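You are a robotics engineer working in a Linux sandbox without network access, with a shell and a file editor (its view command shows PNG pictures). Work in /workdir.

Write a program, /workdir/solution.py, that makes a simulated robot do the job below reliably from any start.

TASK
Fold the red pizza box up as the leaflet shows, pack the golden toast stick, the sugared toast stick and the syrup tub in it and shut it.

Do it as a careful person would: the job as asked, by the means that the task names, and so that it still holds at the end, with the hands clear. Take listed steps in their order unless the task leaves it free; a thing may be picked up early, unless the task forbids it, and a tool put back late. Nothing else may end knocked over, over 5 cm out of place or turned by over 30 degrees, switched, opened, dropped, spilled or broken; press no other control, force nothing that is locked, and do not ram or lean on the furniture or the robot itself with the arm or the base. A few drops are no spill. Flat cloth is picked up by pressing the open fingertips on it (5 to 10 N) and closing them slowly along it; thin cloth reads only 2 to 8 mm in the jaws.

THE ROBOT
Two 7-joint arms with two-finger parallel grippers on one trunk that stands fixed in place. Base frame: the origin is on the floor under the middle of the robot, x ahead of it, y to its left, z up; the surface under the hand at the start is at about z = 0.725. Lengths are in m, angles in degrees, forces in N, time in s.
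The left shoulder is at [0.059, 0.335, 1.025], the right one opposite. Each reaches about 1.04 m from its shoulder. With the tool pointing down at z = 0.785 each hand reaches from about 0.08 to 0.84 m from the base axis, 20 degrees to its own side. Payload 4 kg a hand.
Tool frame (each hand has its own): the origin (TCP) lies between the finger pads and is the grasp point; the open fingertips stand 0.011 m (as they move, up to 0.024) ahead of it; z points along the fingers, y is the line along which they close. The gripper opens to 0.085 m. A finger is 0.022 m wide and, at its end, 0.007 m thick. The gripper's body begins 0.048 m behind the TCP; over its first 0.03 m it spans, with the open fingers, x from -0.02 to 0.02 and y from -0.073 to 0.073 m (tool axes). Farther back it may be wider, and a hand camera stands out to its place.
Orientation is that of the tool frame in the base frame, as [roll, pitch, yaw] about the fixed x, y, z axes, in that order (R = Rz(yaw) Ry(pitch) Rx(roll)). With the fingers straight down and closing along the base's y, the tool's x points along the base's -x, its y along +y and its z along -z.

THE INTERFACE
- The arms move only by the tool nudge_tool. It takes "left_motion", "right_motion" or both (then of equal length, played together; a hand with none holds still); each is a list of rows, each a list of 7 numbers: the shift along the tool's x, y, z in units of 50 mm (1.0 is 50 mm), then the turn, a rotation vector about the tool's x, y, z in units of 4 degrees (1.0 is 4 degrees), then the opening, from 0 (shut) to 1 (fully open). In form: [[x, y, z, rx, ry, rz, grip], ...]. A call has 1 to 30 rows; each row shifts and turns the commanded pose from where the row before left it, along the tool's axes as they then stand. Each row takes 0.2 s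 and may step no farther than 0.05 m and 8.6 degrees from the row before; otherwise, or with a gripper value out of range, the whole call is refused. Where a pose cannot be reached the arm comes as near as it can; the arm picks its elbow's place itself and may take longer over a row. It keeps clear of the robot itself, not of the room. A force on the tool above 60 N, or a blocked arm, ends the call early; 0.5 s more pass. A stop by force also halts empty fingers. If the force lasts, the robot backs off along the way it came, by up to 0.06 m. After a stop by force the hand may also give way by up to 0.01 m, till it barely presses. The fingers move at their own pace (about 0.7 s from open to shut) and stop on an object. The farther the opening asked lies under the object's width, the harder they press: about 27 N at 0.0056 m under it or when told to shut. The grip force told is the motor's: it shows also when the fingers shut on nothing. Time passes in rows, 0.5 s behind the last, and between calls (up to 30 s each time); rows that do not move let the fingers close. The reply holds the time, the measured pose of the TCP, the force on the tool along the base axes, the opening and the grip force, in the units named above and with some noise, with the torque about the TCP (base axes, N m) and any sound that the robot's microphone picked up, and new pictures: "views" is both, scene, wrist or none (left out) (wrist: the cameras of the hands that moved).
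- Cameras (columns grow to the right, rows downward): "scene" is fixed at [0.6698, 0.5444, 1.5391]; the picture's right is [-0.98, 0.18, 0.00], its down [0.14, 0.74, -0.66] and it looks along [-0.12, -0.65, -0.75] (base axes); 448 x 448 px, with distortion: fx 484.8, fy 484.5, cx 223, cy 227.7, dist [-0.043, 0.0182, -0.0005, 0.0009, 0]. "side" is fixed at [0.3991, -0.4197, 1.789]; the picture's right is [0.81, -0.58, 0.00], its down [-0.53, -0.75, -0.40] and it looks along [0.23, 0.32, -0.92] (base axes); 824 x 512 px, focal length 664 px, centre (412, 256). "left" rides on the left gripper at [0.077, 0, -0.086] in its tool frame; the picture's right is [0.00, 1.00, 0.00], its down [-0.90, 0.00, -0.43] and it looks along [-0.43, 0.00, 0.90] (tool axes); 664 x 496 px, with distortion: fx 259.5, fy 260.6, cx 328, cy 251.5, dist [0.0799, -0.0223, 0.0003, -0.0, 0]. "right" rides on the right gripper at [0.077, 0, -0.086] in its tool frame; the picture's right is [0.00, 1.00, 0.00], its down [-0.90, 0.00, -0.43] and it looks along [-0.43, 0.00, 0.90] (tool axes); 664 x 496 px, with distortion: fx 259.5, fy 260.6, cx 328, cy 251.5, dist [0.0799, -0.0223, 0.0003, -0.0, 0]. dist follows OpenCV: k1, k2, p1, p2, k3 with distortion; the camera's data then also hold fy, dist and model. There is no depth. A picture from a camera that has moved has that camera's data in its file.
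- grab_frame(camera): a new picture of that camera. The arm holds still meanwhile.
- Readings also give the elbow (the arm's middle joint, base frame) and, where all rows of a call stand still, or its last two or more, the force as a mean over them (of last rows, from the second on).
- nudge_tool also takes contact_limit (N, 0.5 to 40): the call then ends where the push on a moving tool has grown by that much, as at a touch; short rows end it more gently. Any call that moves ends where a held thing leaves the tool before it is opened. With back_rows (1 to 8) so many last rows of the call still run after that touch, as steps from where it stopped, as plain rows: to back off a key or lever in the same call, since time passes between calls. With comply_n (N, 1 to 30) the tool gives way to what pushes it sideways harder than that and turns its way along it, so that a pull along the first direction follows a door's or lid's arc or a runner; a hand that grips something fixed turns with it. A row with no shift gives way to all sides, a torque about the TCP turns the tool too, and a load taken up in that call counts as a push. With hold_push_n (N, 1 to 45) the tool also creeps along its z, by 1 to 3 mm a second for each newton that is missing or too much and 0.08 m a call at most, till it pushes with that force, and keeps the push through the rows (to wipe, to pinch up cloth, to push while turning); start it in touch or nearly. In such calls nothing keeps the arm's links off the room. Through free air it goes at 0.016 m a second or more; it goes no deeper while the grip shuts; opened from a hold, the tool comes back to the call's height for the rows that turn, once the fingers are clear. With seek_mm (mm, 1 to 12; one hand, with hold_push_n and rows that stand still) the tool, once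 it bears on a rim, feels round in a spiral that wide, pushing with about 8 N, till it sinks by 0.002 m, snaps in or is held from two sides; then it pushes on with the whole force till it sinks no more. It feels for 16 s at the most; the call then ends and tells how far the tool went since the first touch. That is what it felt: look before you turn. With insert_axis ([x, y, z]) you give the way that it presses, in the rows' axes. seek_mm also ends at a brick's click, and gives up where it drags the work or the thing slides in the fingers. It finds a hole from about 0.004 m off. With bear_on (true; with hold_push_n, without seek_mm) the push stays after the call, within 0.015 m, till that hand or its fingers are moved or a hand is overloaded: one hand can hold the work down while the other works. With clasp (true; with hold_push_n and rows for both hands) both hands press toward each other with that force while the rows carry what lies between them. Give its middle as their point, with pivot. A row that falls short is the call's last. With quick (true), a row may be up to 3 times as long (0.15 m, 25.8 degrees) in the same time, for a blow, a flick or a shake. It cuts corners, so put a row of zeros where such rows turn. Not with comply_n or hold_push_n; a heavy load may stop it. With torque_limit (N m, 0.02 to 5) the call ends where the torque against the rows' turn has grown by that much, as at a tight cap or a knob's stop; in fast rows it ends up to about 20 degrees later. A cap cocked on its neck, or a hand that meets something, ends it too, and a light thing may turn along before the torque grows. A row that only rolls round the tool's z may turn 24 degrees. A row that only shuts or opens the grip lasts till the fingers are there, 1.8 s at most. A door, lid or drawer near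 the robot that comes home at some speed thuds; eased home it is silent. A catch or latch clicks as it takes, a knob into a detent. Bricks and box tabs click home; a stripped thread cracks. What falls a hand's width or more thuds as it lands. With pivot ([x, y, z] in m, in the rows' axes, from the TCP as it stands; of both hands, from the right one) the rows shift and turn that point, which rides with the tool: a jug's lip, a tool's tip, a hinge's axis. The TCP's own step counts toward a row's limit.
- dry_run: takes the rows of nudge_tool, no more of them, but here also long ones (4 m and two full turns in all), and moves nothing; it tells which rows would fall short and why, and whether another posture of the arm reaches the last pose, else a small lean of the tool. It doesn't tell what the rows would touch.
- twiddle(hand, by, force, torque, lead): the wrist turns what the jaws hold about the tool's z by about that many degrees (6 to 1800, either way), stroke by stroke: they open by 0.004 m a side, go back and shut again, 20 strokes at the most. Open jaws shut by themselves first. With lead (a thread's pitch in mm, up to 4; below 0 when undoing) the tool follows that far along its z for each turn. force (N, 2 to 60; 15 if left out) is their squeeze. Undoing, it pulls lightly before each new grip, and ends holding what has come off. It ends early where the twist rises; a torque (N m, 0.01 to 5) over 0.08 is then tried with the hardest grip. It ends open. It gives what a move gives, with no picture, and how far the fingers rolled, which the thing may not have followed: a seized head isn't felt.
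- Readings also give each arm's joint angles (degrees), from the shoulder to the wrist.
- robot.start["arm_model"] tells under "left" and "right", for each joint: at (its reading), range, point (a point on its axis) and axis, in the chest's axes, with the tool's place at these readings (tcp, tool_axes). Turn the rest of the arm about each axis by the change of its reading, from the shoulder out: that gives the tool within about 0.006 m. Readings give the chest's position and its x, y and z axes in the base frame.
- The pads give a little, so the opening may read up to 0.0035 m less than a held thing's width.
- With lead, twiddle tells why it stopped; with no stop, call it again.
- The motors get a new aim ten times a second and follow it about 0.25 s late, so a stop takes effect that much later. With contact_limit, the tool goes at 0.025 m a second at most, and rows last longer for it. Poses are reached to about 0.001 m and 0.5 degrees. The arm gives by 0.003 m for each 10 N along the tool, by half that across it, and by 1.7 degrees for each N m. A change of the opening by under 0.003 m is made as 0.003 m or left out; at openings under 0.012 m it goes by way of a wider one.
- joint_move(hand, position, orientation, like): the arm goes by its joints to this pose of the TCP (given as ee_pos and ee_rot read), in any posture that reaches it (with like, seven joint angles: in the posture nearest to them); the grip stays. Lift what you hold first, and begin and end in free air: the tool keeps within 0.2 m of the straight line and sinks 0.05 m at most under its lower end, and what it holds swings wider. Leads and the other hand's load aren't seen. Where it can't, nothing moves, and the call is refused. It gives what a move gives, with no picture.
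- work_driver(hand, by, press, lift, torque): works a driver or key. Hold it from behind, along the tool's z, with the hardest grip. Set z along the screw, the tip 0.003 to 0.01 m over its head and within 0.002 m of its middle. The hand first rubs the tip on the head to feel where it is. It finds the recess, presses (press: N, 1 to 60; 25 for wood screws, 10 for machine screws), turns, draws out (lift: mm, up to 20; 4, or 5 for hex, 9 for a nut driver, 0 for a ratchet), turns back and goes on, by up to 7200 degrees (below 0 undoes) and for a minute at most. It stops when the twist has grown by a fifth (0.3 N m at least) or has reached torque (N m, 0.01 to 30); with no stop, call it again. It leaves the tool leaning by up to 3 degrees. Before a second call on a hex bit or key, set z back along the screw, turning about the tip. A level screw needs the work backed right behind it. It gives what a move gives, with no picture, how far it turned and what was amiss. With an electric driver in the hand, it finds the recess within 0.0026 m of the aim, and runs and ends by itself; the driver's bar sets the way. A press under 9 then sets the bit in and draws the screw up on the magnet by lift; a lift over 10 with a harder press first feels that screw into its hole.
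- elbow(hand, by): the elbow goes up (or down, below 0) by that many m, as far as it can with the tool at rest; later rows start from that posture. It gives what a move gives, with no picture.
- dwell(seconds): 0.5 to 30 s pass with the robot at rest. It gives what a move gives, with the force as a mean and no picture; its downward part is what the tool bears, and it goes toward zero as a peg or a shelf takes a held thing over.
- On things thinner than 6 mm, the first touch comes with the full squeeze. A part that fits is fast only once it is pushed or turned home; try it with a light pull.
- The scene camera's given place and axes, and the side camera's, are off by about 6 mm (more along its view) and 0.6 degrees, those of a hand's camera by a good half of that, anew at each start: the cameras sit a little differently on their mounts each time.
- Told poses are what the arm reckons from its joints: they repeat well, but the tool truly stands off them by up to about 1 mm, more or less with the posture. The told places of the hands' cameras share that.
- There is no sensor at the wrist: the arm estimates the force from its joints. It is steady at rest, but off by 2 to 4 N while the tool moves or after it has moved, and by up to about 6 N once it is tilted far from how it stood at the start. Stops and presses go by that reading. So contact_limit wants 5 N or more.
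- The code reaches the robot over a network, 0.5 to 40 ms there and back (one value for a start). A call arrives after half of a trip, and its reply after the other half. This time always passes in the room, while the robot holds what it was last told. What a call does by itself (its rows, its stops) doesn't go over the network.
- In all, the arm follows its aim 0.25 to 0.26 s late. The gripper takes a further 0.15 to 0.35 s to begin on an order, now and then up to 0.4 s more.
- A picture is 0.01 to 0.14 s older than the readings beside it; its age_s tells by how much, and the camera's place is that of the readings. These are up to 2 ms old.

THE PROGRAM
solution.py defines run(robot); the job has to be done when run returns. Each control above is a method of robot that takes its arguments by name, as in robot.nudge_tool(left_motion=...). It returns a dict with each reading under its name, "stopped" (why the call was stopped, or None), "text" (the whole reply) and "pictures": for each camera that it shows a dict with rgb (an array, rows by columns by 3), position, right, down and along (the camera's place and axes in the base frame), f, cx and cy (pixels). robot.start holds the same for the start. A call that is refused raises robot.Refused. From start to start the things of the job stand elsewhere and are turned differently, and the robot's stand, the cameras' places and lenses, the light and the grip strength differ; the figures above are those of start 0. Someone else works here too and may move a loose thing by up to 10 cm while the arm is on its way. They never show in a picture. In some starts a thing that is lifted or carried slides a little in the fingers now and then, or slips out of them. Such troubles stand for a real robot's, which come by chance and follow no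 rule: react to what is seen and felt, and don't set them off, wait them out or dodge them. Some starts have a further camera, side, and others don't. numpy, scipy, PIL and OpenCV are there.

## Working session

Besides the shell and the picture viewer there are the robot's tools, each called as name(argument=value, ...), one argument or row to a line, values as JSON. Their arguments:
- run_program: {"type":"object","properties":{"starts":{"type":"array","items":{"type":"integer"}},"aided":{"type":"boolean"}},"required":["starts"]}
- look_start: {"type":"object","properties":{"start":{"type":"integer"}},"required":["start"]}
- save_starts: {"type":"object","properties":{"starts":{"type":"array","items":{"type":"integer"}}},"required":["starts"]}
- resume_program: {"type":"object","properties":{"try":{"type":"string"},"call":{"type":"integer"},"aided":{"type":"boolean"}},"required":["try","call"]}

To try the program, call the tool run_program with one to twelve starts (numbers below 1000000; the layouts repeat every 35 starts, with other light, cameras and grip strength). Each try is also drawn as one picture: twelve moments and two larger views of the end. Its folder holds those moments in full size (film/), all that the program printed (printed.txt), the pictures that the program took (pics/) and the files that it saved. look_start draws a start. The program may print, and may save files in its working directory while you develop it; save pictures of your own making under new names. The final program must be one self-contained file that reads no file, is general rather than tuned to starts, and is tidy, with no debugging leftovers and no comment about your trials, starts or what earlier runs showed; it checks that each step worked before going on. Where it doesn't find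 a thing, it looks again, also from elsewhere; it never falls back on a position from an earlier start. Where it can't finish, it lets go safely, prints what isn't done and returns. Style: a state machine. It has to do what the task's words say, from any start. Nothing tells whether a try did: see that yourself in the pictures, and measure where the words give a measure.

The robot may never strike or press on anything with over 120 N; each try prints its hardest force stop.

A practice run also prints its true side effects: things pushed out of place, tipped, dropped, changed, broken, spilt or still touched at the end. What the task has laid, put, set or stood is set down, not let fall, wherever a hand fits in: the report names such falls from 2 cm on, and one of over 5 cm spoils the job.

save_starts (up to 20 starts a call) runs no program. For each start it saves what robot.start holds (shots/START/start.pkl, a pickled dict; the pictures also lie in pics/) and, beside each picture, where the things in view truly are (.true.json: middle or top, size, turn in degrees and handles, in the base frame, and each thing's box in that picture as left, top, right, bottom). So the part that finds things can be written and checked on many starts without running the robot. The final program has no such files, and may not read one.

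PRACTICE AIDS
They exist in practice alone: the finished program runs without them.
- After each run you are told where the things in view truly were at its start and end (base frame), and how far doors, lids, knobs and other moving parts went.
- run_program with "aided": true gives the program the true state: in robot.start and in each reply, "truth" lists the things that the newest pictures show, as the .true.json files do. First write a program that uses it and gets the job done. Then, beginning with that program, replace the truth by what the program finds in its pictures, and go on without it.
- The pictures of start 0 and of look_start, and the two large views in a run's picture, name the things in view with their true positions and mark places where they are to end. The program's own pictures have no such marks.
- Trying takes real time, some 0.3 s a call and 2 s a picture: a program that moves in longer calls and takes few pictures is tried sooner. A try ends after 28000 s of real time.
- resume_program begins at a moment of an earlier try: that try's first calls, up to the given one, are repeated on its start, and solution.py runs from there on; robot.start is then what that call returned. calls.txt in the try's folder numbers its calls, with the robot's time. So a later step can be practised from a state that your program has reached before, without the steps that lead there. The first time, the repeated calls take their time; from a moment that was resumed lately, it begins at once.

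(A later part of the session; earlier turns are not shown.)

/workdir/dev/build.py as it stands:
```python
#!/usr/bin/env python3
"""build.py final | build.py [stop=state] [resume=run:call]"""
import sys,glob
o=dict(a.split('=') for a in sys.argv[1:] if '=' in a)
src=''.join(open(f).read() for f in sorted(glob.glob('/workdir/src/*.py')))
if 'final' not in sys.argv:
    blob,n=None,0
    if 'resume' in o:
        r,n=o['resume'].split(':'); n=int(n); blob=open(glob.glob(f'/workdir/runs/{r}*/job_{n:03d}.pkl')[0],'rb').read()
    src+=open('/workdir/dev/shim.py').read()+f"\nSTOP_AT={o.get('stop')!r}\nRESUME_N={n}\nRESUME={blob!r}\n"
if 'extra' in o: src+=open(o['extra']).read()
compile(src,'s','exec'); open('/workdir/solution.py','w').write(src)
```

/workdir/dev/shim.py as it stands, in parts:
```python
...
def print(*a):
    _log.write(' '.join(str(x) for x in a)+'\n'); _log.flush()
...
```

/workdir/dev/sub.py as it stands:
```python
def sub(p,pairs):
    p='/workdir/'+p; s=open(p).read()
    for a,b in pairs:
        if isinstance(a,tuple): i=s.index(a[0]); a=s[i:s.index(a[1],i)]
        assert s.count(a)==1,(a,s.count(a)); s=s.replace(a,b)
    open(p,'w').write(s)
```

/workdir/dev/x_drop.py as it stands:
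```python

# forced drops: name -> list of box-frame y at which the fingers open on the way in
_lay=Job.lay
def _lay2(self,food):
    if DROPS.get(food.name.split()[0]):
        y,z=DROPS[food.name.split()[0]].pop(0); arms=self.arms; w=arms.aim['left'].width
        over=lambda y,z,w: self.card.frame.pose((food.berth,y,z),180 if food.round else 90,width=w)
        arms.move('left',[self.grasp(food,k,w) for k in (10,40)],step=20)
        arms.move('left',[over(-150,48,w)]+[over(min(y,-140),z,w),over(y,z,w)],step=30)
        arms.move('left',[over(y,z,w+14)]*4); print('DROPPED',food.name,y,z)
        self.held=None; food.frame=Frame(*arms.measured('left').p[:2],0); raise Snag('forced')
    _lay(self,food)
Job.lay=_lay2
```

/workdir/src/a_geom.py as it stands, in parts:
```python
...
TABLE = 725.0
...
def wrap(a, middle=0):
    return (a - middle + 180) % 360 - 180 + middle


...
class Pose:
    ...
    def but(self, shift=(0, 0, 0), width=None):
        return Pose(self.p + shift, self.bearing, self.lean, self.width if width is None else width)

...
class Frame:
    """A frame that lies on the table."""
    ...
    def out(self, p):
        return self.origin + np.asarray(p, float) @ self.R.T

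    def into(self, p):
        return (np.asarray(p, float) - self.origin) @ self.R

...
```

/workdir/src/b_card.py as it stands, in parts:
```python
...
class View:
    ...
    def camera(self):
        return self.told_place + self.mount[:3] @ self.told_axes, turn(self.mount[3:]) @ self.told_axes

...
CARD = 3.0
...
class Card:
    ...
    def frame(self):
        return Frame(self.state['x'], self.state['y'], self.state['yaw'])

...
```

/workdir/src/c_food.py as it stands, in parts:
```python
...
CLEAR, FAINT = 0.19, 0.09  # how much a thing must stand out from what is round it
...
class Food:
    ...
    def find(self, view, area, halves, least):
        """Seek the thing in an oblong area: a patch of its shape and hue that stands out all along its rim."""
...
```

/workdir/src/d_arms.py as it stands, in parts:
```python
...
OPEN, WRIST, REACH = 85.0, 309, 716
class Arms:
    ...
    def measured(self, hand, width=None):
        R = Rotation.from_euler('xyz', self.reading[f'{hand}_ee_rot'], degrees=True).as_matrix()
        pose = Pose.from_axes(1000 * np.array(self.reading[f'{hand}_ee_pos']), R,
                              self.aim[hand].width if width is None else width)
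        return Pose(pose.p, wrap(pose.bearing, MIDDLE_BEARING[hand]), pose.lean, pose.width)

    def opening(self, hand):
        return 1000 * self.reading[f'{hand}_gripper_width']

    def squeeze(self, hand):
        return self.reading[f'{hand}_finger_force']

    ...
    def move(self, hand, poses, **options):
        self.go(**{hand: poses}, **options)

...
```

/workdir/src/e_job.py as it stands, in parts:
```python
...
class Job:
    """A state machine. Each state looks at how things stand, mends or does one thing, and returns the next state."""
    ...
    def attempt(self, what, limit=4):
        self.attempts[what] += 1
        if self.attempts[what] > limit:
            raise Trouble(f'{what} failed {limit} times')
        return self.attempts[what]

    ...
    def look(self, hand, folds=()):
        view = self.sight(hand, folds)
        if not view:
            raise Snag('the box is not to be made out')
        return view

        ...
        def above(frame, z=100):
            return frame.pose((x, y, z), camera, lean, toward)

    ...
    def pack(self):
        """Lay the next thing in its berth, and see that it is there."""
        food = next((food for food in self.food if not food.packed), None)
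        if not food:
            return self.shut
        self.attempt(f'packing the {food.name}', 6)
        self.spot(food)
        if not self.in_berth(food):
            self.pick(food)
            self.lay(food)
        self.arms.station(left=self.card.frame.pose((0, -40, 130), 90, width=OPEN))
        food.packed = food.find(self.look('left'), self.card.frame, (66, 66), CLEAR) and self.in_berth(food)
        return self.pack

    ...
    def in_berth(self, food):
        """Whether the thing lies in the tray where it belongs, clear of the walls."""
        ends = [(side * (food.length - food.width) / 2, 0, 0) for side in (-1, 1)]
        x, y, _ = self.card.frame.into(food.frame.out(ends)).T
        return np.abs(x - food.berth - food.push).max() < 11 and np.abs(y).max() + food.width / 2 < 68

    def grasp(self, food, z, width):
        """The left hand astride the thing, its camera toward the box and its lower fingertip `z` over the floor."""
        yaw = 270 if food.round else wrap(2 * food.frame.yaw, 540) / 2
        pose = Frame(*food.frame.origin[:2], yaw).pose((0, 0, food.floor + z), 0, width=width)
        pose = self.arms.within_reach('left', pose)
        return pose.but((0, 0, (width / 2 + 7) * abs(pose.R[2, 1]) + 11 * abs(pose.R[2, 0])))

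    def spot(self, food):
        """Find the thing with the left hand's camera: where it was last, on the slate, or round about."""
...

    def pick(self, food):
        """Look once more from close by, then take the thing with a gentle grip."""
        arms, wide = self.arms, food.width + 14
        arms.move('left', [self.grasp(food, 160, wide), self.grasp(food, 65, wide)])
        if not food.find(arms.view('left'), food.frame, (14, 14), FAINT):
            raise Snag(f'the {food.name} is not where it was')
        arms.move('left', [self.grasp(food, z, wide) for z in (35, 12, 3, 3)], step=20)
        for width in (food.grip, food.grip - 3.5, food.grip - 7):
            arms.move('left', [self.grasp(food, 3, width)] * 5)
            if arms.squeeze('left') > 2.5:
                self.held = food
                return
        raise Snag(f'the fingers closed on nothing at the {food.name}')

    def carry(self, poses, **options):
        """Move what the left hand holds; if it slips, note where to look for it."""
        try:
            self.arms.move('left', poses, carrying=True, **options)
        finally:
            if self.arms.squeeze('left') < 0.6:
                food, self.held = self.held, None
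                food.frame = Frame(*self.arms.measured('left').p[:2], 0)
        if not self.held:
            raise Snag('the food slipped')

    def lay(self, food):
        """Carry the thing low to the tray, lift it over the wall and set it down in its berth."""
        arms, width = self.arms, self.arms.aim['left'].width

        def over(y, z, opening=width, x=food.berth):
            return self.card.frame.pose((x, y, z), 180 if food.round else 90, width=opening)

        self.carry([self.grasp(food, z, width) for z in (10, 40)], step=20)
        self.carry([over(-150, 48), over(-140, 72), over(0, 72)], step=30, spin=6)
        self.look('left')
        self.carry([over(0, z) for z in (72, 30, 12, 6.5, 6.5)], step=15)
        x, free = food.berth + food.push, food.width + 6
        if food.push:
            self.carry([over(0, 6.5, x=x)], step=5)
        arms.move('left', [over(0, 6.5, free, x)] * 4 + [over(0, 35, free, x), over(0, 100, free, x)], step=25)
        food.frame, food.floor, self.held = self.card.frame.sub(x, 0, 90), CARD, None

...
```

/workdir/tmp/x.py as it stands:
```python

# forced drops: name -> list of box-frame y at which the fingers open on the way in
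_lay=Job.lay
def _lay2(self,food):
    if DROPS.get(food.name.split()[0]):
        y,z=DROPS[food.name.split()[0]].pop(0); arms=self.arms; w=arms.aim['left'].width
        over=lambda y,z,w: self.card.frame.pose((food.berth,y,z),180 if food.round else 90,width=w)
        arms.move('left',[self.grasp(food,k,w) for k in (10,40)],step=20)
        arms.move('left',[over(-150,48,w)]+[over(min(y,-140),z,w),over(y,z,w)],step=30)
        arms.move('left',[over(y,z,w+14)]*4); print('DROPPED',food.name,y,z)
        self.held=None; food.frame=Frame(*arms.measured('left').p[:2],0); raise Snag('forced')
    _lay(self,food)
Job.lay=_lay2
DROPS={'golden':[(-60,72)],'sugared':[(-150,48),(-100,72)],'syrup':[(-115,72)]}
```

View /workdir/tmp/a.jpg

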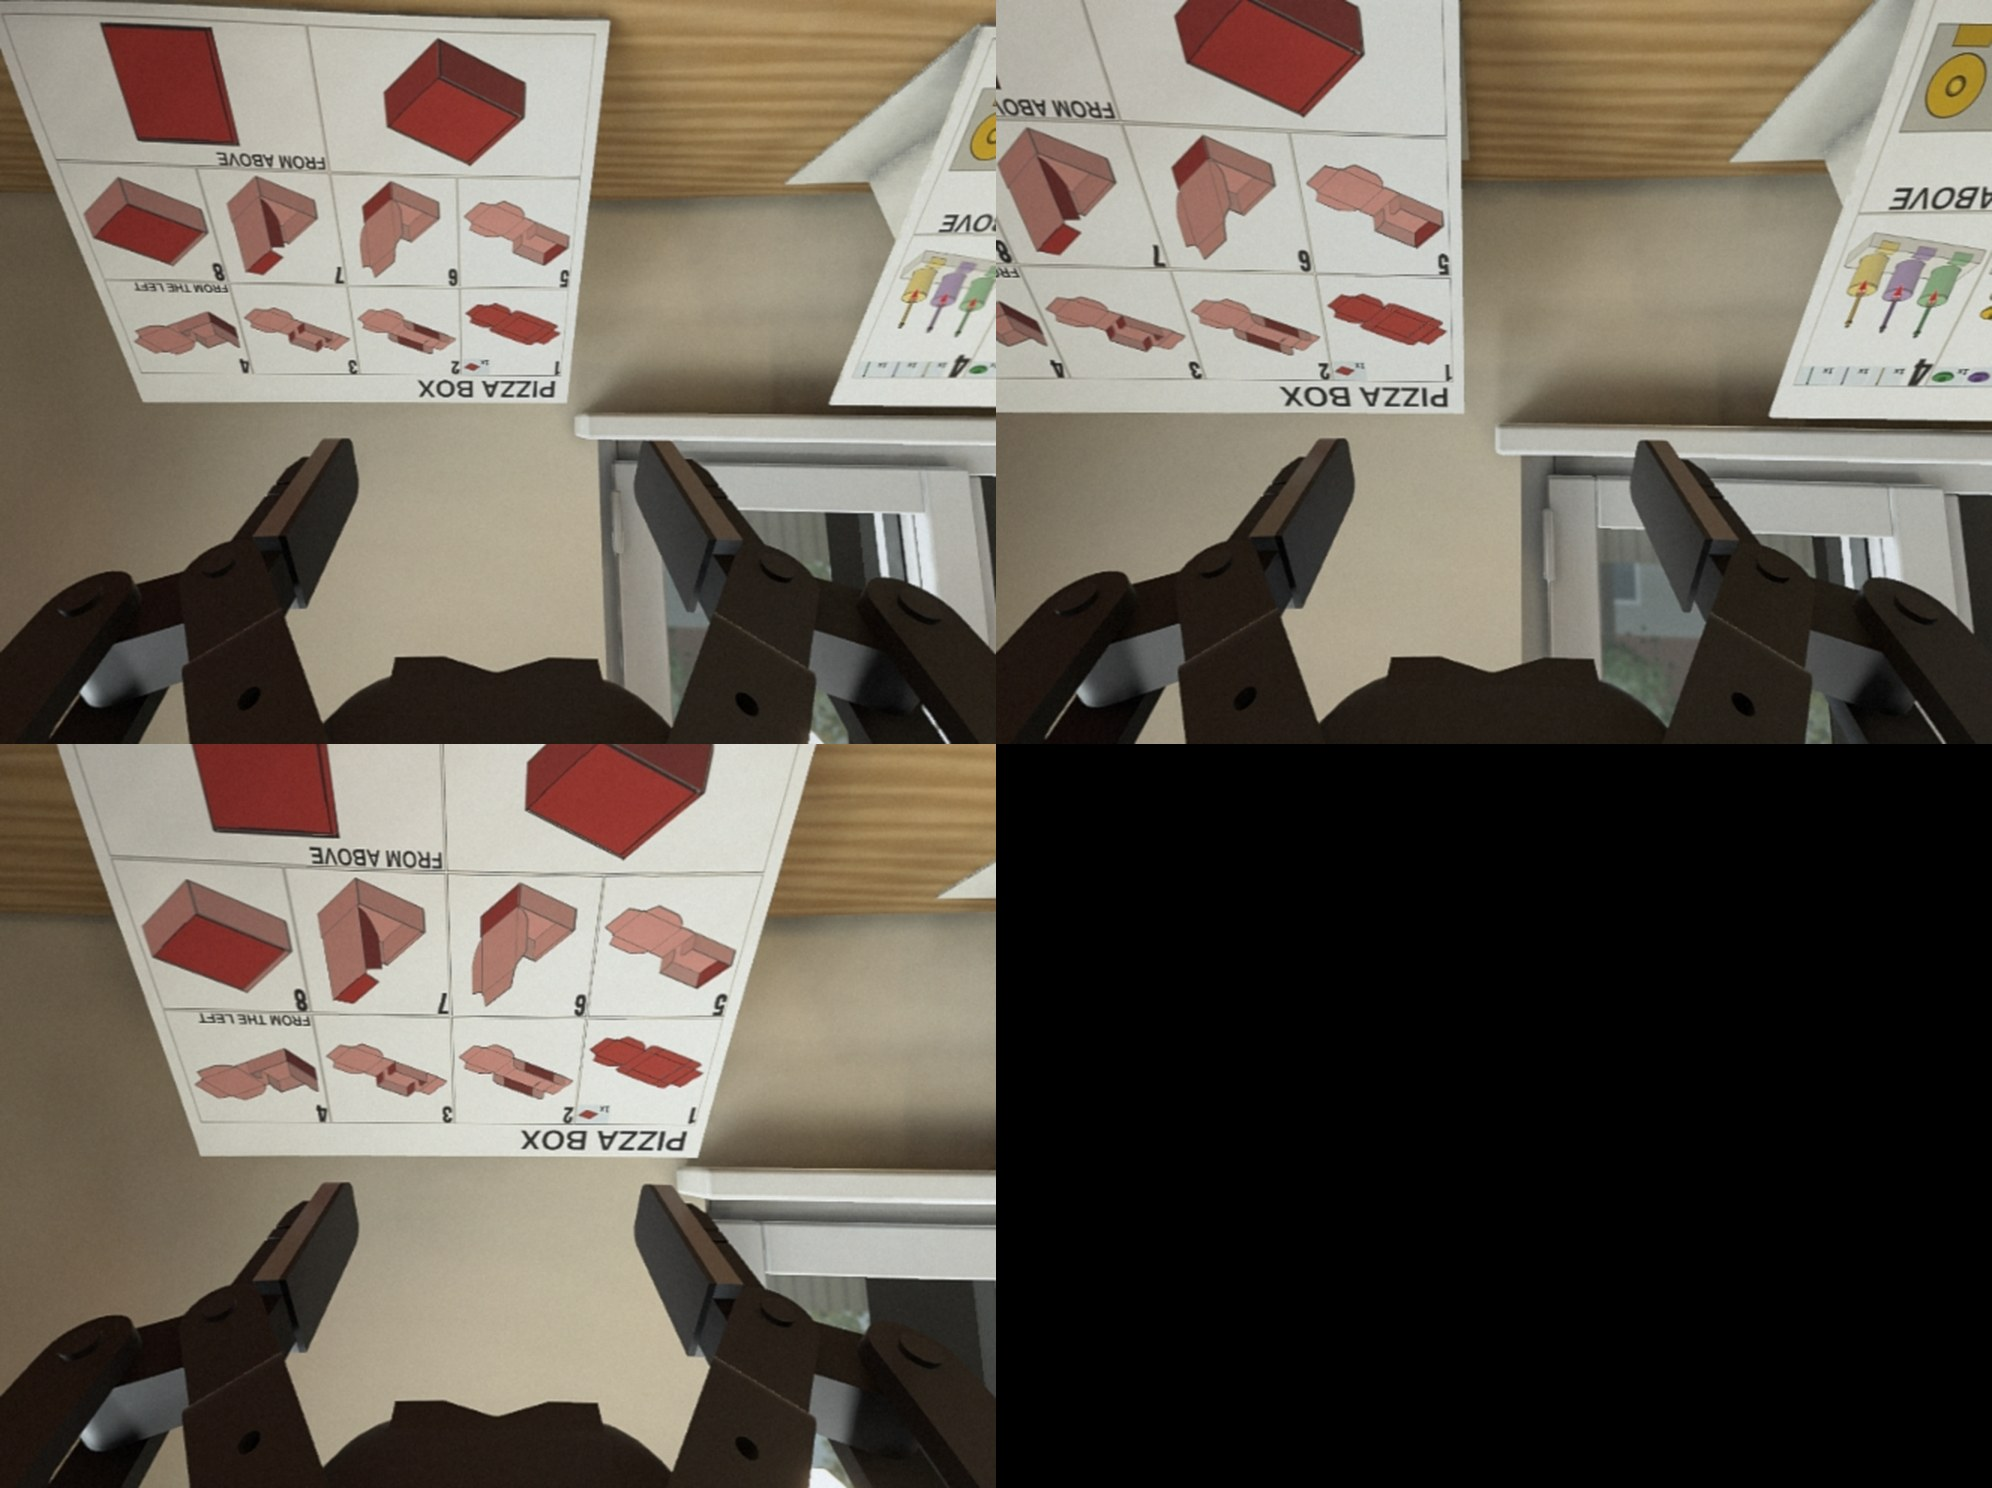

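```bash
cd /workdir; grep -n "FOOD\|SNAG\|DROP" runs/052_start7/log.txt | head -14; ls runs/052_start7/pics | grep png | head -12; cat dev/off.py; cat dev/ftest.py
```

```text
4:  FOOD 298 golden toast stick [100  60] False c=0.06 floor 8.0  
5:  FOOD 298 golden toast stick (150, 150) False c=0.06 floor 8.0  
6:  FOOD 298 golden toast stick (220, 180) False c=0.06 floor 8.0  
9:  FOOD 302 golden toast stick [100  60] True c=0.37 floor 8.0 [549.9 173.9] err 2.9 1.9 -0.4 z 18
11:  FOOD 305 golden toast stick (14, 14) True c=0.36 floor 8.0 [545.2 175.2] err -1.8 3.2 -0.3 z 18
17:DROPPED golden toast stick -60 72
18:SNAG pack: forced
25:  FOOD 319 golden toast stick (30, 30) True c=0.50 floor 3.0 [537.6 -14.1] err -0.4 8.9 0.0 z 42
27:  FOOD 322 golden toast stick (14, 14) False c=0.02 floor 3.0  
28:SNAG pack: the golden toast stick is not where it was
35:  FOOD 331 golden toast stick (30, 30) True c=0.52 floor 3.0 [538.1 -13.6] err 0.1 9.4 -0.4 z 42
37:  FOOD 334 golden toast stick (14, 14) False c=0.02 floor 3.0  
38:SNAG pack: the golden toast stick is not where it was
45:  FOOD 343 golden toast stick (30, 30) True c=0.52 floor 3.0 [537.9 -13.4] err -0.1 9.6 -0.5 z 42
340_right.png
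344_left.png
348_left.png
351_left.png
366_left.png
369_left.png
378_left.png
382_left.png
391_left.png
394_left.png
403_left.png
406_left.png
import sys,glob,json,pickle,time,os
src=''.join(open(f).read() for f in sorted(glob.glob('/workdir/src/*.py')))
exec(compile(src,'solution','exec'))
np.set_printoptions(precision=2,suppress=True,linewidth=170)
def truth(s):
    T={}
    for f in glob.glob(f'/workdir/shots/{s}/pics/*.true.json'):
        for t in json.load(open(f))['things']: T[t['name']]=t
    return T
def shot(s): return pickle.load(open(f'/workdir/shots/{s}/start.pkl','rb'))
def pic(path):
    p=json.load(open(path+'.json')); p['rgb']=cv2.imread(path+'.png')[...,::-1]; return p
def draw(card,view,k=2,reach=2):
    im=cv2.resize(view.rgb[...,::-1].astype(np.uint8),None,fx=k,fy=k,interpolation=cv2.INTER_CUBIC)
    s=card.observe(view,reach)
    if s:
        px=view.project(card.locate(s['names'],s['flat']))
        for p,f,h in zip(px,s['found'],s['hidden']):
            cv2.circle(im,tuple(((p+.5)*k*16-8).astype(int)),int(12*k),(0,255,0) if f else (255,255,0) if h else (255,0,0),-1,cv2.LINE_AA,4)
    return im
AB={'front wall':'FW','wall top':'WT','inner wall':'IW','back wall':'BW','lid':'L','flap':'LF','left side':'LS','right side':'RS','left wing':'LW','right wing':'RW','left front ear':'LFE','right front ear':'RFE','left back ear':'LBE','right back ear':'RBE'}
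def load(run,n):
    d=sorted(glob.glob(f'/workdir/runs/{run}*'),key=len)[0]; f=glob.glob(f'{d}/view_{n:03d}_*.pkl')[0]; cam=f[:-4].split('_')[-1]
    belief,T,m=pickle.load(open(f,'rb'))
    tags=sorted(int(os.path.basename(x).split('_')[1]) for x in glob.glob(f'{d}/view_*.pkl'))
    pics=sorted(p for p in glob.glob(f'{d}/pics/*.png') if not os.path.basename(p).startswith('000_'))
    v=View(cam,pic(pics[tags.index(n)][:-4]),m[cam]); c=Card(0,0,0); c.state.update(belief); t=Card(0,0,0); t.state.update(belief)
    if 'box' in T: t.state.update(x=T['box']['centre'][0]*1000,y=T['box']['centre'][1]*1000,yaw=T['box']['yaw'])
    t.state.update({k:x['now'] for k,x in T.items() if k in PANELS and 'now' in x})
    return v,c,t,T
def tile(ims,cols=2,w=800):
    ims=[cv2.resize(i,(w,w*3//4),interpolation=cv2.INTER_AREA) for i in ims]
    while len(ims)%cols: ims.append(ims[0]*0)
    cv2.imwrite('/workdir/tmp/a.jpg',np.vstack([np.hstack(ims[i:i+cols]) for i in range(0,len(ims),cols)]),[1,90])
exec(open('/workdir/dev/off.py').read())
import re
from multiprocessing import Pool
def judge(tag,v,T,area,halves):
    out=[]
    for f in order_of_food():
        t=T.get(f.name)
        if t and t['centre'][2]*1000-725<(15 if not f.round else 19): f.floor=CARD
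        ok=f.find(v,area,halves,CLEAR)
        vis=False
        if t:
            c=np.array(t['centre'])*1000; F=Frame(c[0],c[1],t['yaw']); px=v.project(F.out((f.rim+8*f.normals)+(0,0,20)))
            vis=v.shows(px).all() and (px[:,1]<285).all() and (np.abs(area.into(c)[:2])<halves).all()
        e=np.hypot(*(f.frame.origin[:2]-c[:2])) if ok and t else 999
        kind='hit' if ok and e<14 else 'FALSE' if ok else 'MISS' if vis else 'none'
        out.append((kind,f.name,tag,round(float(f.contrast),2),round(float(e),1),round(float(wrap(2*(f.frame.yaw-t['yaw']))/2),1) if kind=='hit' and not f.round else 0,f.floor))
    return out
def a(x):
    s,cam=x; d=shot(s); T=truth(s); c=np.array(T['sugared toast stick']['centre'])*1000
    return judge(f's{s}{cam}',View(cam,d['pictures'][cam]),T,Frame(c[0],c[1],0),(200,200))
def b(x):
    run,n=x; v,c,t,T=load(run,n); p=v.told_place+v.told_axes[2]*(v.told_place[2]-725)/-v.told_axes[2,2]*0.5
    return judge(f'{run}:{n}',v,T,Frame(p[0],p[1],0),(170,170))
jobs=[]
for pat in sys.argv[1:]:
  for d in sorted(glob.glob(f'/workdir/runs/{pat}*')):
    jobs+=[(os.path.basename(d),int(n)) for n in sorted(set(re.findall(r'FOOD (\d+)',open(d+'/log.txt').read())))]
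cv2.setNumThreads(1); P=Pool(2)
for R in (P.map(a,[(s,c) for s in range(35) for c in HANDS]) if 'starts' in sys.argv else [],P.map(b,jobs)):
    R=sum(R,[])
    for n in sorted({r[1] for r in R}):
        h=np.array([r[3:6] for r in R if r[0]=='hit' and r[1]==n]); no=[r[3] for r in R if r[0]=='none' and r[1]==n]
        print(n,len(h),'contrast',np.percentile(h[:,0],[0,10,50]),'err',np.percentile(h[:,1],[50,90,100]),'yaw',np.abs(h[:,2]).max(),'| none',len(no),np.sort(no)[-3:])
    for r in R:
        if r[0].isupper(): print(r)
```

```bash
cd /workdir; export OMP_NUM_THREADS=1; ls runs/052_start7/pics | grep png | tr '\n' ' '; ls runs/052_start7/view* | tr '\n' ' '; python3 - <<'E'
import cv2,numpy as np,glob
P=sorted(glob.glob('/workdir/runs/052_start7/pics/*.png'))
ims=[cv2.imread(p) for p in P[1:3]+P[4:6]]
cv2.imwrite('/workdir/tmp/a.jpg',np.vstack([np.hstack(ims[:2]),np.hstack(ims[2:])]))
E
```

```text
340_right.png 344_left.png 348_left.png 351_left.png 366_left.png 369_left.png 378_left.png 382_left.png 391_left.png 394_left.png 403_left.png 406_left.png 416_left.png 419_left.png runs/052_start7/view_298_left.pkl runs/052_start7/view_302_left.pkl runs/052_start7/view_305_left.pkl runs/052_start7/view_319_left.pkl runs/052_start7/view_322_left.pkl runs/052_start7/view_331_left.pkl runs/052_start7/view_334_left.pkl runs/052_start7/view_343_left.pkl runs/052_start7/view_346_left.pkl runs/052_start7/view_355_left.pkl runs/052_start7/view_358_left.pkl runs/052_start7/view_367_left.pkl runs/052_start7/view_370_left.pkl 
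```

View /workdir/tmp/a.jpg

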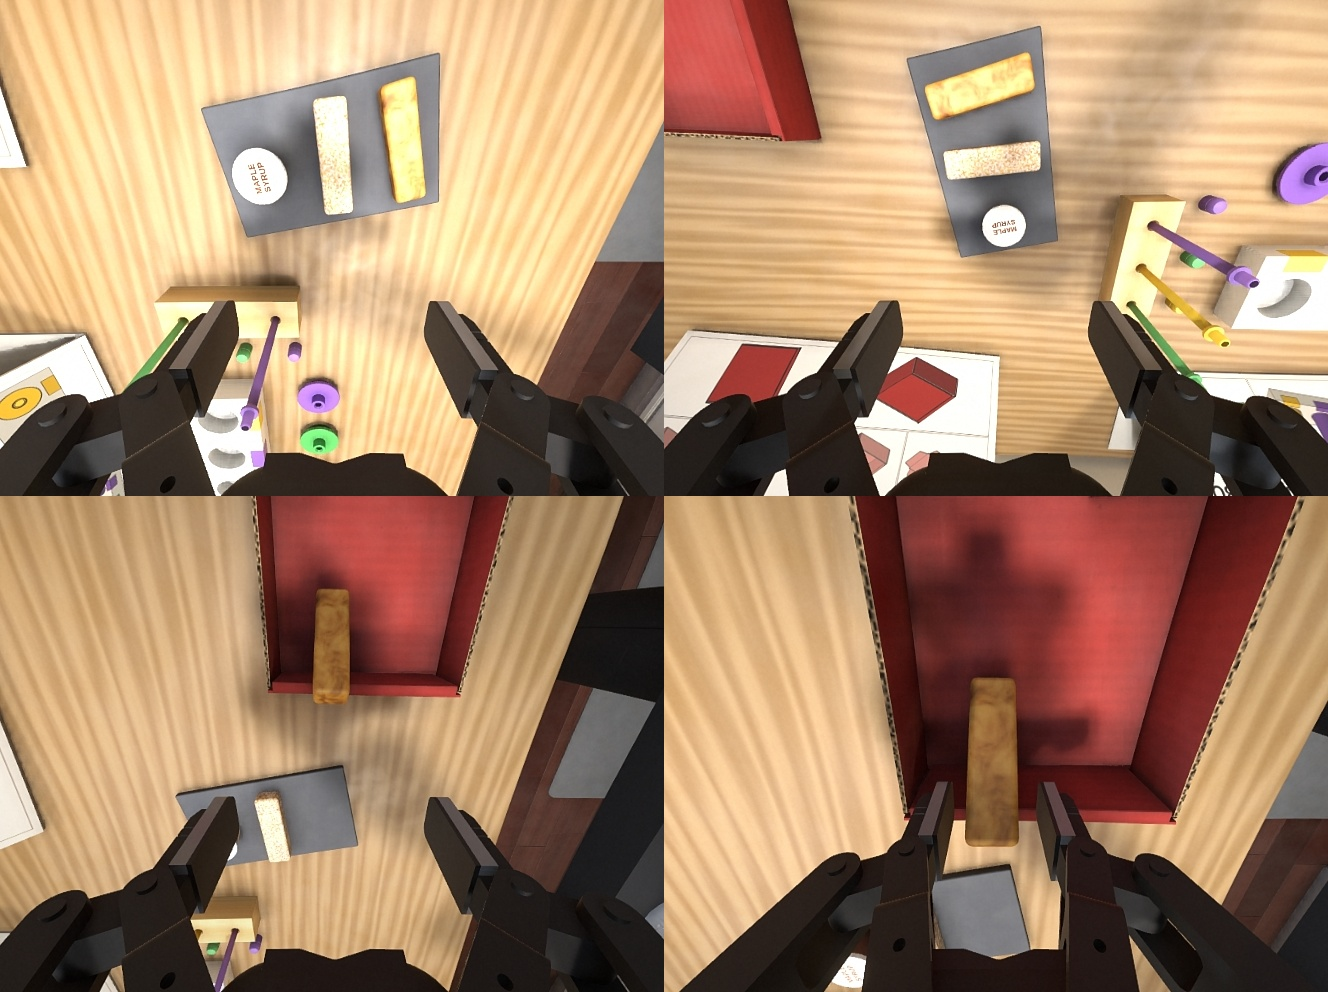

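```bash
cd /workdir; cat > tmp/e.py <<'E'
import sys; sys.path.insert(0,'dev')
from sub import sub
sub('src/e_job.py',[
("""        self.attempt(f'packing the {food.name}', 6)
        self.spot(food)
        if not self.in_berth(food):
            self.pick(food)
""","""        tries = self.attempt(f'packing the {food.name}', 6)
        self.spot(food)
        if not self.in_berth(food):
            self.pick(food, perched=tries > 1 and self.gauge(food))
"""),
("""    def pick(self, food):
        \"\"\"Look once more from close by, then take the thing with a gentle grip.\"\"\"
        arms, wide = self.arms, food.width + 14
        arms.move('left', [self.grasp(food, 160, wide), self.grasp(food, 65, wide)])
        if not food.find(arms.view('left'), food.frame, (14, 14), FAINT):
""","""    def gauge(self, food):
        \"\"\"A thing that fell may lean on a wall. Sight its middle from two sides, and tell whether it lies high.\"\"\"
        over, eyes, rays, yaws = self.grasp(food, 150, OPEN), [], [], []
        for side in (-60, 60):
            self.arms.move('left', [over.but(over.R @ (-45, side, 0))])
            view = self.arms.view('left')
            if not food.find(view, food.frame, (30, 30), FAINT):
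                return False
            eyes.append(view.camera()[0])
            rays.append(food.frame.out((0, 0, food.floor + food.seen_at)) - eyes[-1])
            yaws.append(food.frame.yaw)
        depths = np.linalg.lstsq(np.c_[rays[0], -rays[1]], eyes[1] - eyes[0], None)[0]
        x, y, z = np.mean(eyes + depths[:, None] * rays, 0) - (0, 0, TABLE + food.seen_at)
        food.frame = Frame(x, y, yaws[0] + wrap(2 * (yaws[1] - yaws[0])) / 4)
        if z > food.floor + 10:
            food.floor = z
        return food.floor == z

    def pick(self, food, perched):
        \"\"\"Look once more from close by, then take the thing with a gentle grip.\"\"\"
        arms, wide = self.arms, food.width + 14
        arms.move('left', [self.grasp(food, 160, wide), self.grasp(food, 65, wide)])
        if not perched and not food.find(arms.view('left'), food.frame, (14, 14), FAINT):
"""),
("""                food.frame = Frame(*self.arms.measured('left').p[:2], 0)
""","""                food.frame, food.floor = Frame(*self.arms.measured('left').p[:2], 0), CARD
"""),
("""        arms, width = self.arms, self.arms.aim['left'].width

        def over(y, z""","""        arms, width, high = self.arms, self.arms.aim['left'].width, max(72, food.floor + 64)

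        def over(y, z"""),
("""        self.carry([self.grasp(food, z, width) for z in (10, 40)], step=20)
        self.carry([over(-150, 48), over(-140, 72), over(0, 72)], step=30, spin=6)
        self.look('left')
        self.carry([over(0, z) for z in (72, 30, 12, 6.5, 6.5)], step=15)
""","""        self.carry([self.grasp(food, z, width) for z in (10, 40)], step=20)
        far = self.card.frame.into(food.frame.origin)[1] < -160
        rise = [over(-150, 48), over(-140, high)] if far else [arms.aim['left'].above(high)]
        self.carry(rise + [over(0, high)], step=30, spin=6)
        self.look('left')
        self.carry([over(0, z) for z in (high, 30, 12, 6.5, 6.5)], step=15)
"""),
])
E
python3 tmp/e.py; cat >> dev/shim.py <<'E'
_gauge=Job.gauge
def _gauge2(self,food):
    r=_gauge(self,food); t=_P.fresh.get(food.name)
    print('  GAUGE',r,'floor %.0f'%food.floor,t and 'err %.1f %.1f %.1f z %.0f tilt %s'%(*(food.frame.origin[:2]-np.array(t['centre'][:2])*1000),wrap(2*(food.frame.yaw-t['yaw']))/2,t['centre'][2]*1000-725,t.get('tilt')))
    return r
Job.gauge=_gauge2
E
(cat dev/x_drop.py; echo "DROPS={'golden':[(-60,72)],'sugared':[(-150,48),(-100,72)],'syrup':[(-115,72)]}") > tmp/x.py; python3 dev/build.py resume=050_start7:294 stop=shut extra=tmp/x.py
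```

```text
(no output)
```

resume_program(
  try="050_start7",
  call=294,
  aided=true,
)

```text
start 7: the program ran to its end; ended at 779 s after 150 calls; force stops 0; side effects: none; picture: runs/054_start7/film.png
truly, at the start (base frame, m): red pizza box middle [0.57, -0.15, 0.726], turned 143.0 degrees; golden toast stick middle [0.547, 0.172, 0.743], turned -75.0 degrees; red pizza box inside top [0.569, -0.151, 0.728], turned 143.0 degrees; sugared toast stick middle [0.606, 0.183, 0.743], turned -84.0 degrees; syrup tub middle [0.67, 0.195, 0.747], turned -79.0 degrees; purple straw middle [0.67, 0.35, 0.8], turned 0.0 degrees; serving slate middle [0.611, 0.184, 0.729], turned -79.0 degrees; yellow straw middle [0.72, 0.35, 0.8], turned 0.0 degrees; red pizza box right back ear middle [0.424, -0.175, 0.726], turned to 0.0 degrees (shut 90.0, open 0.0); red pizza box right side middle [0.488, -0.089, 0.726], turned to -0.0 degrees (shut 90.0, open 0.0); red pizza box back wall middle [0.506, -0.236, 0.726], turned to -0.0 degrees (shut 90.0, open 0.0); red pizza box right lid wing middle [0.37, -0.266, 0.726], turned to 0.0 degrees (shut 90.0, open 0.0); green straw middle [0.77, 0.35, 0.8], turned 0.0 degrees; purple straw cap middle [0.655, 0.42, 0.735], turned -90.0 degrees; straw holder middle [0.72, 0.35, 0.741], turned 0.0 degrees; red pizza box lid middle [0.445, -0.318, 0.726], turned to 0.0 degrees (shut 90.0, open 0.0)
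truly, at the end (base frame, m): red pizza box middle [0.51, -0.07, 0.726], turned 179.0 degrees; golden toast stick middle [0.558, -0.072, 0.738], turned -93.0 degrees; red pizza box inside top [0.51, -0.071, 0.728], turned 179.0 degrees; sugared toast stick middle [0.515, -0.068, 0.738], turned -91.0 degrees; syrup tub middle [0.471, -0.07, 0.742], turned 99.0 degrees; red pizza box wall top middle [0.512, 0.009, 0.778], turned to 89.0 degrees (shut 90.0, open 0.0); red pizza box inner wall middle [0.512, 0.005, 0.752], turned to 90.2 degrees (shut 90.0, open 0.0); red pizza box front wall middle [0.512, 0.012, 0.752], turned to 89.4 degrees (shut 90.0, open 0.0); red pizza box right front ear middle [0.465, 0.01, 0.752], turned to 89.6 degrees (shut 90.0, open 0.0); red pizza box left front ear middle [0.56, 0.008, 0.752], turned to 89.6 degrees (shut 90.0, open 0.0); red pizza box right side middle [0.433, -0.068, 0.752], turned to 89.1 degrees (shut 90.0, open 0.0); red pizza box left side middle [0.587, -0.072, 0.752], turned to 89.4 degrees (shut 90.0, open 0.0); red pizza box right back ear middle [0.46, -0.145, 0.752], turned to 92.8 degrees (shut 90.0, open 0.0); red pizza box left back ear middle [0.556, -0.152, 0.752], turned to 85.1 degrees (shut 90.0, open 0.0); red pizza box back wall middle [0.508, -0.172, 0.742], turned to 36.5 degrees (shut 90.0, open 0.0); red pizza box right lid wing middle [0.436, -0.236, 0.825], turned to 96.7 degrees (shut 90.0, open 0.0)
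truly, parts that move: red pizza box right back ear turns from 90 (shut) to 0 (open) degrees: 0 at the start, 0 to 92.8 on the way, 92.8 at the end; red pizza box right side turns from 90 (shut) to 0 (open) degrees: -0 at the start, -0 to 89.1 on the way, 89.1 at the end; red pizza box back wall turns from 90 (shut) to 0 (open) degrees: -0 at the start, -0 to 36.6 on the way, 36.5 at the end; red pizza box right lid wing turns from 90 (shut) to 0 (open) degrees: 0 at the start, 0 to 96.7 on the way, 96.7 at the end; red pizza box lid turns from 90 (shut) to 0 (open) degrees: 0 at the start, 0 to 6 on the way, 5.9 at the end; red pizza box lid flap turns from 90 (shut) to 0 (open) degrees: 54 at the start, 54 to 54 on the way, 54 at the end; red pizza box left lid wing turns from 90 (shut) to 0 (open) degrees: 91.2 at the start, 91.2 to 91.2 on the way, 91.2 at the end; red pizza box wall top turns from 90 (shut) to 0 (open) degrees: 89 at the start, 89 to 89 on the way, 89 at the end
STOPPED AT shut
```

```bash
cd /workdir; grep "FOOD\|SNAG\|DROP\|GAUGE\|!!\|GAP" runs/054_start7/log.txt | cut -c1-170; grep -A8 "GAUGE True" runs/054_start7/log.txt | grep "^ \[" | cut -c1-130; tail -3 runs/054_start7/log.txt | cut -c1-200
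```

```text
  FOOD 298 golden toast stick [100  60] True c=0.39 floor 8.0 [545.8 175.1] err -1.2 3.1 -0.3 z 18
  FOOD 301 golden toast stick (14, 14) True c=0.36 floor 8.0 [545.5 175. ] err -1.5 3.0 -0.3 z 18
DROPPED golden toast stick -60 72
SNAG pack: forced
  FOOD 315 golden toast stick (30, 30) True c=0.50 floor 3.0 [536.8 -13.6] err -1.2 9.4 0.9 z 42
  FOOD 318 golden toast stick (30, 30) True c=0.44 floor 3.0 [527.4 -11.7] err -10.6 11.3 14.2 z 42
  FOOD 321 golden toast stick (30, 30) True c=0.42 floor 3.0 [547.4 -12.3] err 9.4 10.7 -13.1 z 42
  GAUGE True floor 37 err -0.7 6.7 0.5 z 42 tilt 42
  FOOD 334 golden toast stick (66, 66) True c=0.55 floor 3.0 [536.7 -67.5] err -0.3 3.5 -0.8 z 13
  FOOD 338 sugared toast stick [100  60] True c=0.39 floor 8.0 [605.2 186.1] err -0.8 3.1 -0.2 z 18
  FOOD 341 sugared toast stick (14, 14) True c=0.26 floor 8.0 [605.2 184. ] err -0.8 1.0 0.0 z 18
DROPPED sugared toast stick -150 48
SNAG pack: forced
  FOOD 355 sugared toast stick (30, 30) False c=0.15 floor 8.0  
  FOOD 355 sugared toast stick [100  60] False c=0.03 floor 8.0  
  FOOD 355 sugared toast stick (150, 150) False c=0.15 floor 8.0  
  FOOD 355 sugared toast stick (220, 180) False c=0.15 floor 8.0  
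  FOOD 359 sugared toast stick (30, 30) True c=0.25 floor 0.0 [499.5  85. ] err 3.5 2.0 -1.8 z 10
  FOOD 362 sugared toast stick (30, 30) True c=0.35 floor 0.0 [495.1  85.1] err -0.9 2.1 0.3 z 10
  FOOD 365 sugared toast stick (30, 30) True c=0.32 floor 0.0 [495.9  85.9] err -0.1 2.9 -2.2 z 10
  GAUGE False floor 0 err -0.5 2.3 -0.9 z 10 tilt 0
  FOOD 368 sugared toast stick (14, 14) True c=0.22 floor 0.0 [496.3  84.9] err 0.3 1.9 -3.6 z 10
DROPPED sugared toast stick -100 72
SNAG pack: forced
  FOOD 382 sugared toast stick (30, 30) False c=0.14 floor 0.0  
  FOOD 382 sugared toast stick [100  60] False c=0.03 floor 0.0  
  FOOD 382 sugared toast stick (150, 150) False c=0.14 floor 0.0  
  FOOD 382 sugared toast stick (220, 180) True c=0.25 floor 0.0 [496.1  56.2] err -0.9 2.2 -0.8 z 36
  FOOD 385 sugared toast stick (30, 30) True c=0.38 floor 0.0 [488.6  55. ] err -8.4 1.0 -10.1 z 36
  FOOD 388 sugared toast stick (30, 30) True c=0.29 floor 0.0 [505.2  54.4] err 8.2 0.4 12.6 z 36
  GAUGE True floor 28 err -0.4 -2.7 1.2 z 36 tilt 36
  FOOD 402 sugared toast stick (66, 66) True c=1.17 floor 3.0 [514.4 -64.8] err -0.6 3.2 -0.6 z 13
  FOOD 406 syrup tub [100  60] True c=0.50 floor 8.0 [669.  197.7] err -1.0 2.7 89.0 z 22
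  FOOD 409 syrup tub (14, 14) True c=0.50 floor 8.0 [669. 197.] err -1.0 2.0 89.0 z 22
DROPPED syrup tub -115 72
SNAG pack: forced
  FOOD 423 syrup tub (30, 30) False c=0.08 floor 8.0  
  FOOD 423 syrup tub [100  60] False c=0.01 floor 8.0  
  FOOD 423 syrup tub (150, 150) True c=0.62 floor 0.0 [470. 113.] err 0.0 2.0 -11.0 z 14
  FOOD 426 syrup tub (30, 30) True c=0.43 floor 0.0 [470.  113.7] err -0.0 2.7 -11.0 z 14
  FOOD 429 syrup tub (30, 30) True c=0.41 floor 0.0 [469.2 113.1] err -0.8 2.1 -11.0 z 14
  GAUGE False floor 0 err -0.4 2.6 -11.0 z 14 tilt 0
  FOOD 432 syrup tub (14, 14) True c=0.61 floor 8.0 [469.7 108.8] err -0.3 -2.2 -11.0 z 14
  FOOD 444 syrup tub (66, 66) True c=1.51 floor 3.0 [471. -68.] err -0.0 2.0 79.4 z 17
 [322] 624s pick<pack l [-26 -56 102] e[-0 -1  0] F[1 0 1] w42/0 || 510 -70 178 FW=89 WT=89 IW=90 BW=37 LS=89 RS=89 LW=91 LFE=90 R
 [323] 625s pick<pack l [-26 -55  39] e[ 0 -1 -1] F[-0 -0  1] w42/0 || 510 -70 178 FW=89 WT=89 IW=90 BW=37 LS=89 RS=89 LFE=90 RFE=
 [324] 627s pick<pack l [-26 -56  40] e[ 0 -1  0] F[-1  0  3] w26/8 || 510 -70 178 FW=89 WT=89 IW=90 BW=37 LS=89 RS=89 LFE=90 RFE=
 [325] 628s carry<lay l [-26 -56  77] e[ 0 -1 -0] F[ 1 -0 -0] w26/8 || 510 -70 179 FW=89 WT=89 IW=90 BW=37 LS=89 RS=89 LW=91 LFE=9
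 [326] 629s carry<lay l [-27  -1 101] e[ 0 -0 -0] F[ 0 -0 -0] w26/7 || 510 -70 179 FW=89 WT=89 IW=90 BW=37 LS=89 RS=89 LW=91 LFE=9
 [329] 633s carry<lay l [-28  -1   7] e[ 0 -1  0] F[ 2 -0  3] w26/7 || 510 -70 179 FW=89 WT=89 IW=90 BW=36 LS=89 RS=89 LW=91 LFE=9
 [330] 636s lay<_lay2 l [-28  -1  99] e[ 0 -1 -1] F[ 1  0 -1] w33/0 || 510 -70 179 FW=89 WT=89 IW=90 BW=36 LS=89 RS=89 LW=91 LFE=9
 [389] 707s pick<pack l [  17 -116   93] e[0 1 0] F[1 1 1] w41/0 || 510 -70 179 FW=89 WT=89 IW=90 BW=36 LS=89 RS=89 LFE=90 RFE=90 
 [390] 709s pick<pack l [  16 -118   31] e[-0 -0 -0] F[ 0 -0  1] w41/0 || 510 -70 179 FW=89 WT=89 IW=90 BW=36 LS=89 RS=89 LFE=90 R
 [391] 710s pick<pack l [  16 -117   31] e[0 0 0] F[ 1 -0  2] w26/6 || 510 -70 179 FW=89 WT=89 IW=90 BW=36 LS=89 RS=89 LFE=90 RFE=
 [392] 712s carry<lay l [  16 -117   68] e[-0  1  0] F[ 2 -0 -0] w26/6 || 510 -70 179 FW=89 WT=89 IW=90 BW=36 LS=89 RS=89 LFE=90 R
 [393] 713s carry<lay l [14  1 92] e[ 0  1 -0] F[1 1 2] w26/5 || 510 -70 179 FW=89 WT=89 IW=90 BW=36 LS=89 RS=89 RW=97 LFE=90 RFE=
 [396] 717s carry<lay l [14  0  7] e[0 0 1] F[0 0 3] w26/5 || 510 -70 179 FW=89 WT=89 IW=90 BW=36 L=6 LS=89 RS=89 LFE=90 RFE=90 LB
 [397] 718s carry<lay l [-5  1  7] e[-0  1  1] F[ 1 -1  2] w26/6 || 510 -70 179 FW=89 WT=89 IW=90 BW=36 L=6 LS=89 RS=89 LFE=90 RFE
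== pack @ 444 t=779
== shut @ 444 t=779
STOPPED AT shut
```

```bash
cd /workdir; for r in runs/049* runs/050* ; do echo $r $(grep "pick<pack" $r/log.txt | grep -o "w[0-9]*/[0-9]*" | grep -v "/0" | tr '\n' ' '); done; cat > tmp/x.py <<'E'

def _pack(self):
    food=self.food[0]; arms=self.arms
    self.spot(food)
    wide=41
    arms.move('left', [self.grasp(food, 160, wide), self.grasp(food, 65, wide)])
    food.find(arms.view('left'), food.frame, (14, 14), FAINT)
    arms.move('left', [self.grasp(food, z, wide) for z in (35, 12, 3, 3)], step=20)
    for w in (27,24,21,18,15,10):
        arms.move('left', [self.grasp(food, 3, w)] * 6); print('SQ',w,arms.opening('left'),arms.squeeze('left'))
    for w in (41,24):
        arms.move('left', [self.grasp(food, 3, w)] * 6); print('SQ',w,arms.opening('left'),arms.squeeze('left'))
    arms.move('left', [self.grasp(food, 3, 41)] * 6+[self.grasp(food,70,41)]); arms.view('left')
    return None
_pack.__name__='pack'
Job.pack=_pack
E
python3 dev/build.py resume=050_start7:294 stop=shut extra=tmp/x.py
```

```text
runs/049_start2
runs/049_start20 w26/5 w26/4 w45/18 w45/17
runs/049_start22 w26/6
runs/049_start31
runs/049_start4 w26/6 w26/5 w45/18
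runs/049_start6
runs/050_start2
runs/050_start22 w26/5 w26/7 w45/17
runs/050_start31 w26/6 w26/9 w45/18
runs/050_start6 w26/6 w26/6 w45/16
runs/050_start7 w26/6 w26/8 w45/17
runs/050_start8 w26/6 w26/6 w46/19
```

resume_program(
  try="050_start7",
  call=294,
  aided=true,
)

```text
start 7: the program ran to its end; ended at 615 s after 19 calls; force stops 0; side effects: none; picture: runs/055_start7/film.png
truly, at the start (base frame, m): red pizza box middle [0.57, -0.15, 0.726], turned 143.0 degrees; golden toast stick middle [0.547, 0.172, 0.743], turned -75.0 degrees; red pizza box inside top [0.569, -0.151, 0.728], turned 143.0 degrees; sugared toast stick middle [0.606, 0.183, 0.743], turned -84.0 degrees; syrup tub middle [0.67, 0.195, 0.747], turned -79.0 degrees; purple straw middle [0.67, 0.35, 0.8], turned 0.0 degrees; serving slate middle [0.611, 0.184, 0.729], turned -79.0 degrees; yellow straw middle [0.72, 0.35, 0.8], turned 0.0 degrees; red pizza box right back ear middle [0.424, -0.175, 0.726], turned to 0.0 degrees (shut 90.0, open 0.0); red pizza box right side middle [0.488, -0.089, 0.726], turned to -0.0 degrees (shut 90.0, open 0.0); red pizza box back wall middle [0.506, -0.236, 0.726], turned to -0.0 degrees (shut 90.0, open 0.0); red pizza box right lid wing middle [0.37, -0.266, 0.726], turned to 0.0 degrees (shut 90.0, open 0.0); green straw middle [0.77, 0.35, 0.8], turned 0.0 degrees; purple straw cap middle [0.655, 0.42, 0.735], turned -90.0 degrees; straw holder middle [0.72, 0.35, 0.741], turned 0.0 degrees; red pizza box lid middle [0.445, -0.318, 0.726], turned to 0.0 degrees (shut 90.0, open 0.0)
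truly, at the end (base frame, m): red pizza box middle [0.51, -0.07, 0.726], turned 178.0 degrees; golden toast stick middle [0.546, 0.171, 0.743], turned -75.0 degrees; red pizza box inside top [0.51, -0.071, 0.728], turned 178.0 degrees; sugared toast stick middle [0.606, 0.183, 0.743], turned -84.0 degrees; syrup tub middle [0.67, 0.195, 0.747], turned -79.0 degrees; serving slate middle [0.611, 0.184, 0.729], turned -79.0 degrees; red pizza box wall top middle [0.512, 0.009, 0.778], turned to 89.0 degrees (shut 90.0, open 0.0); red pizza box front wall middle [0.512, 0.012, 0.752], turned to 89.4 degrees (shut 90.0, open 0.0); purple straw middle [0.67, 0.35, 0.8], turned 0.0 degrees; red pizza box lid flap middle [0.504, -0.302, 0.881], turned to 54.0 degrees (shut 90.0, open 0.0); yellow straw middle [0.72, 0.35, 0.8], turned 0.0 degrees; red pizza box left side middle [0.587, -0.072, 0.752], turned to 89.4 degrees (shut 90.0, open 0.0); straw holder middle [0.72, 0.35, 0.741], turned 0.0 degrees; red pizza box right side middle [0.433, -0.068, 0.752], turned to 89.1 degrees (shut 90.0, open 0.0); red pizza box right lid wing middle [0.436, -0.236, 0.825], turned to 96.7 degrees (shut 90.0, open 0.0); purple straw cap middle [0.655, 0.42, 0.735], turned -90.0 degrees
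truly, parts that move: red pizza box right back ear turns from 90 (shut) to 0 (open) degrees: 0 at the start, 0 to 92.8 on the way, 92.8 at the end; red pizza box right side turns from 90 (shut) to 0 (open) degrees: -0 at the start, -0 to 89.1 on the way, 89.1 at the end; red pizza box back wall turns from 90 (shut) to 0 (open) degrees: -0 at the start, -0 to 36.6 on the way, 36.6 at the end; red pizza box right lid wing turns from 90 (shut) to 0 (open) degrees: 0 at the start, 0 to 96.7 on the way, 96.7 at the end; red pizza box lid turns from 90 (shut) to 0 (open) degrees: 0 at the start, 0 to 6 on the way, 6 at the end; red pizza box lid flap turns from 90 (shut) to 0 (open) degrees: 54 at the start, 54 to 54 on the way, 54 at the end; red pizza box left lid wing turns from 90 (shut) to 0 (open) degrees: 91.2 at the start, 91.2 to 91.2 on the way, 91.2 at the end; red pizza box wall top turns from 90 (shut) to 0 (open) degrees: 89 at the start, 89 to 89 on the way, 89 at the end
DONE None
```

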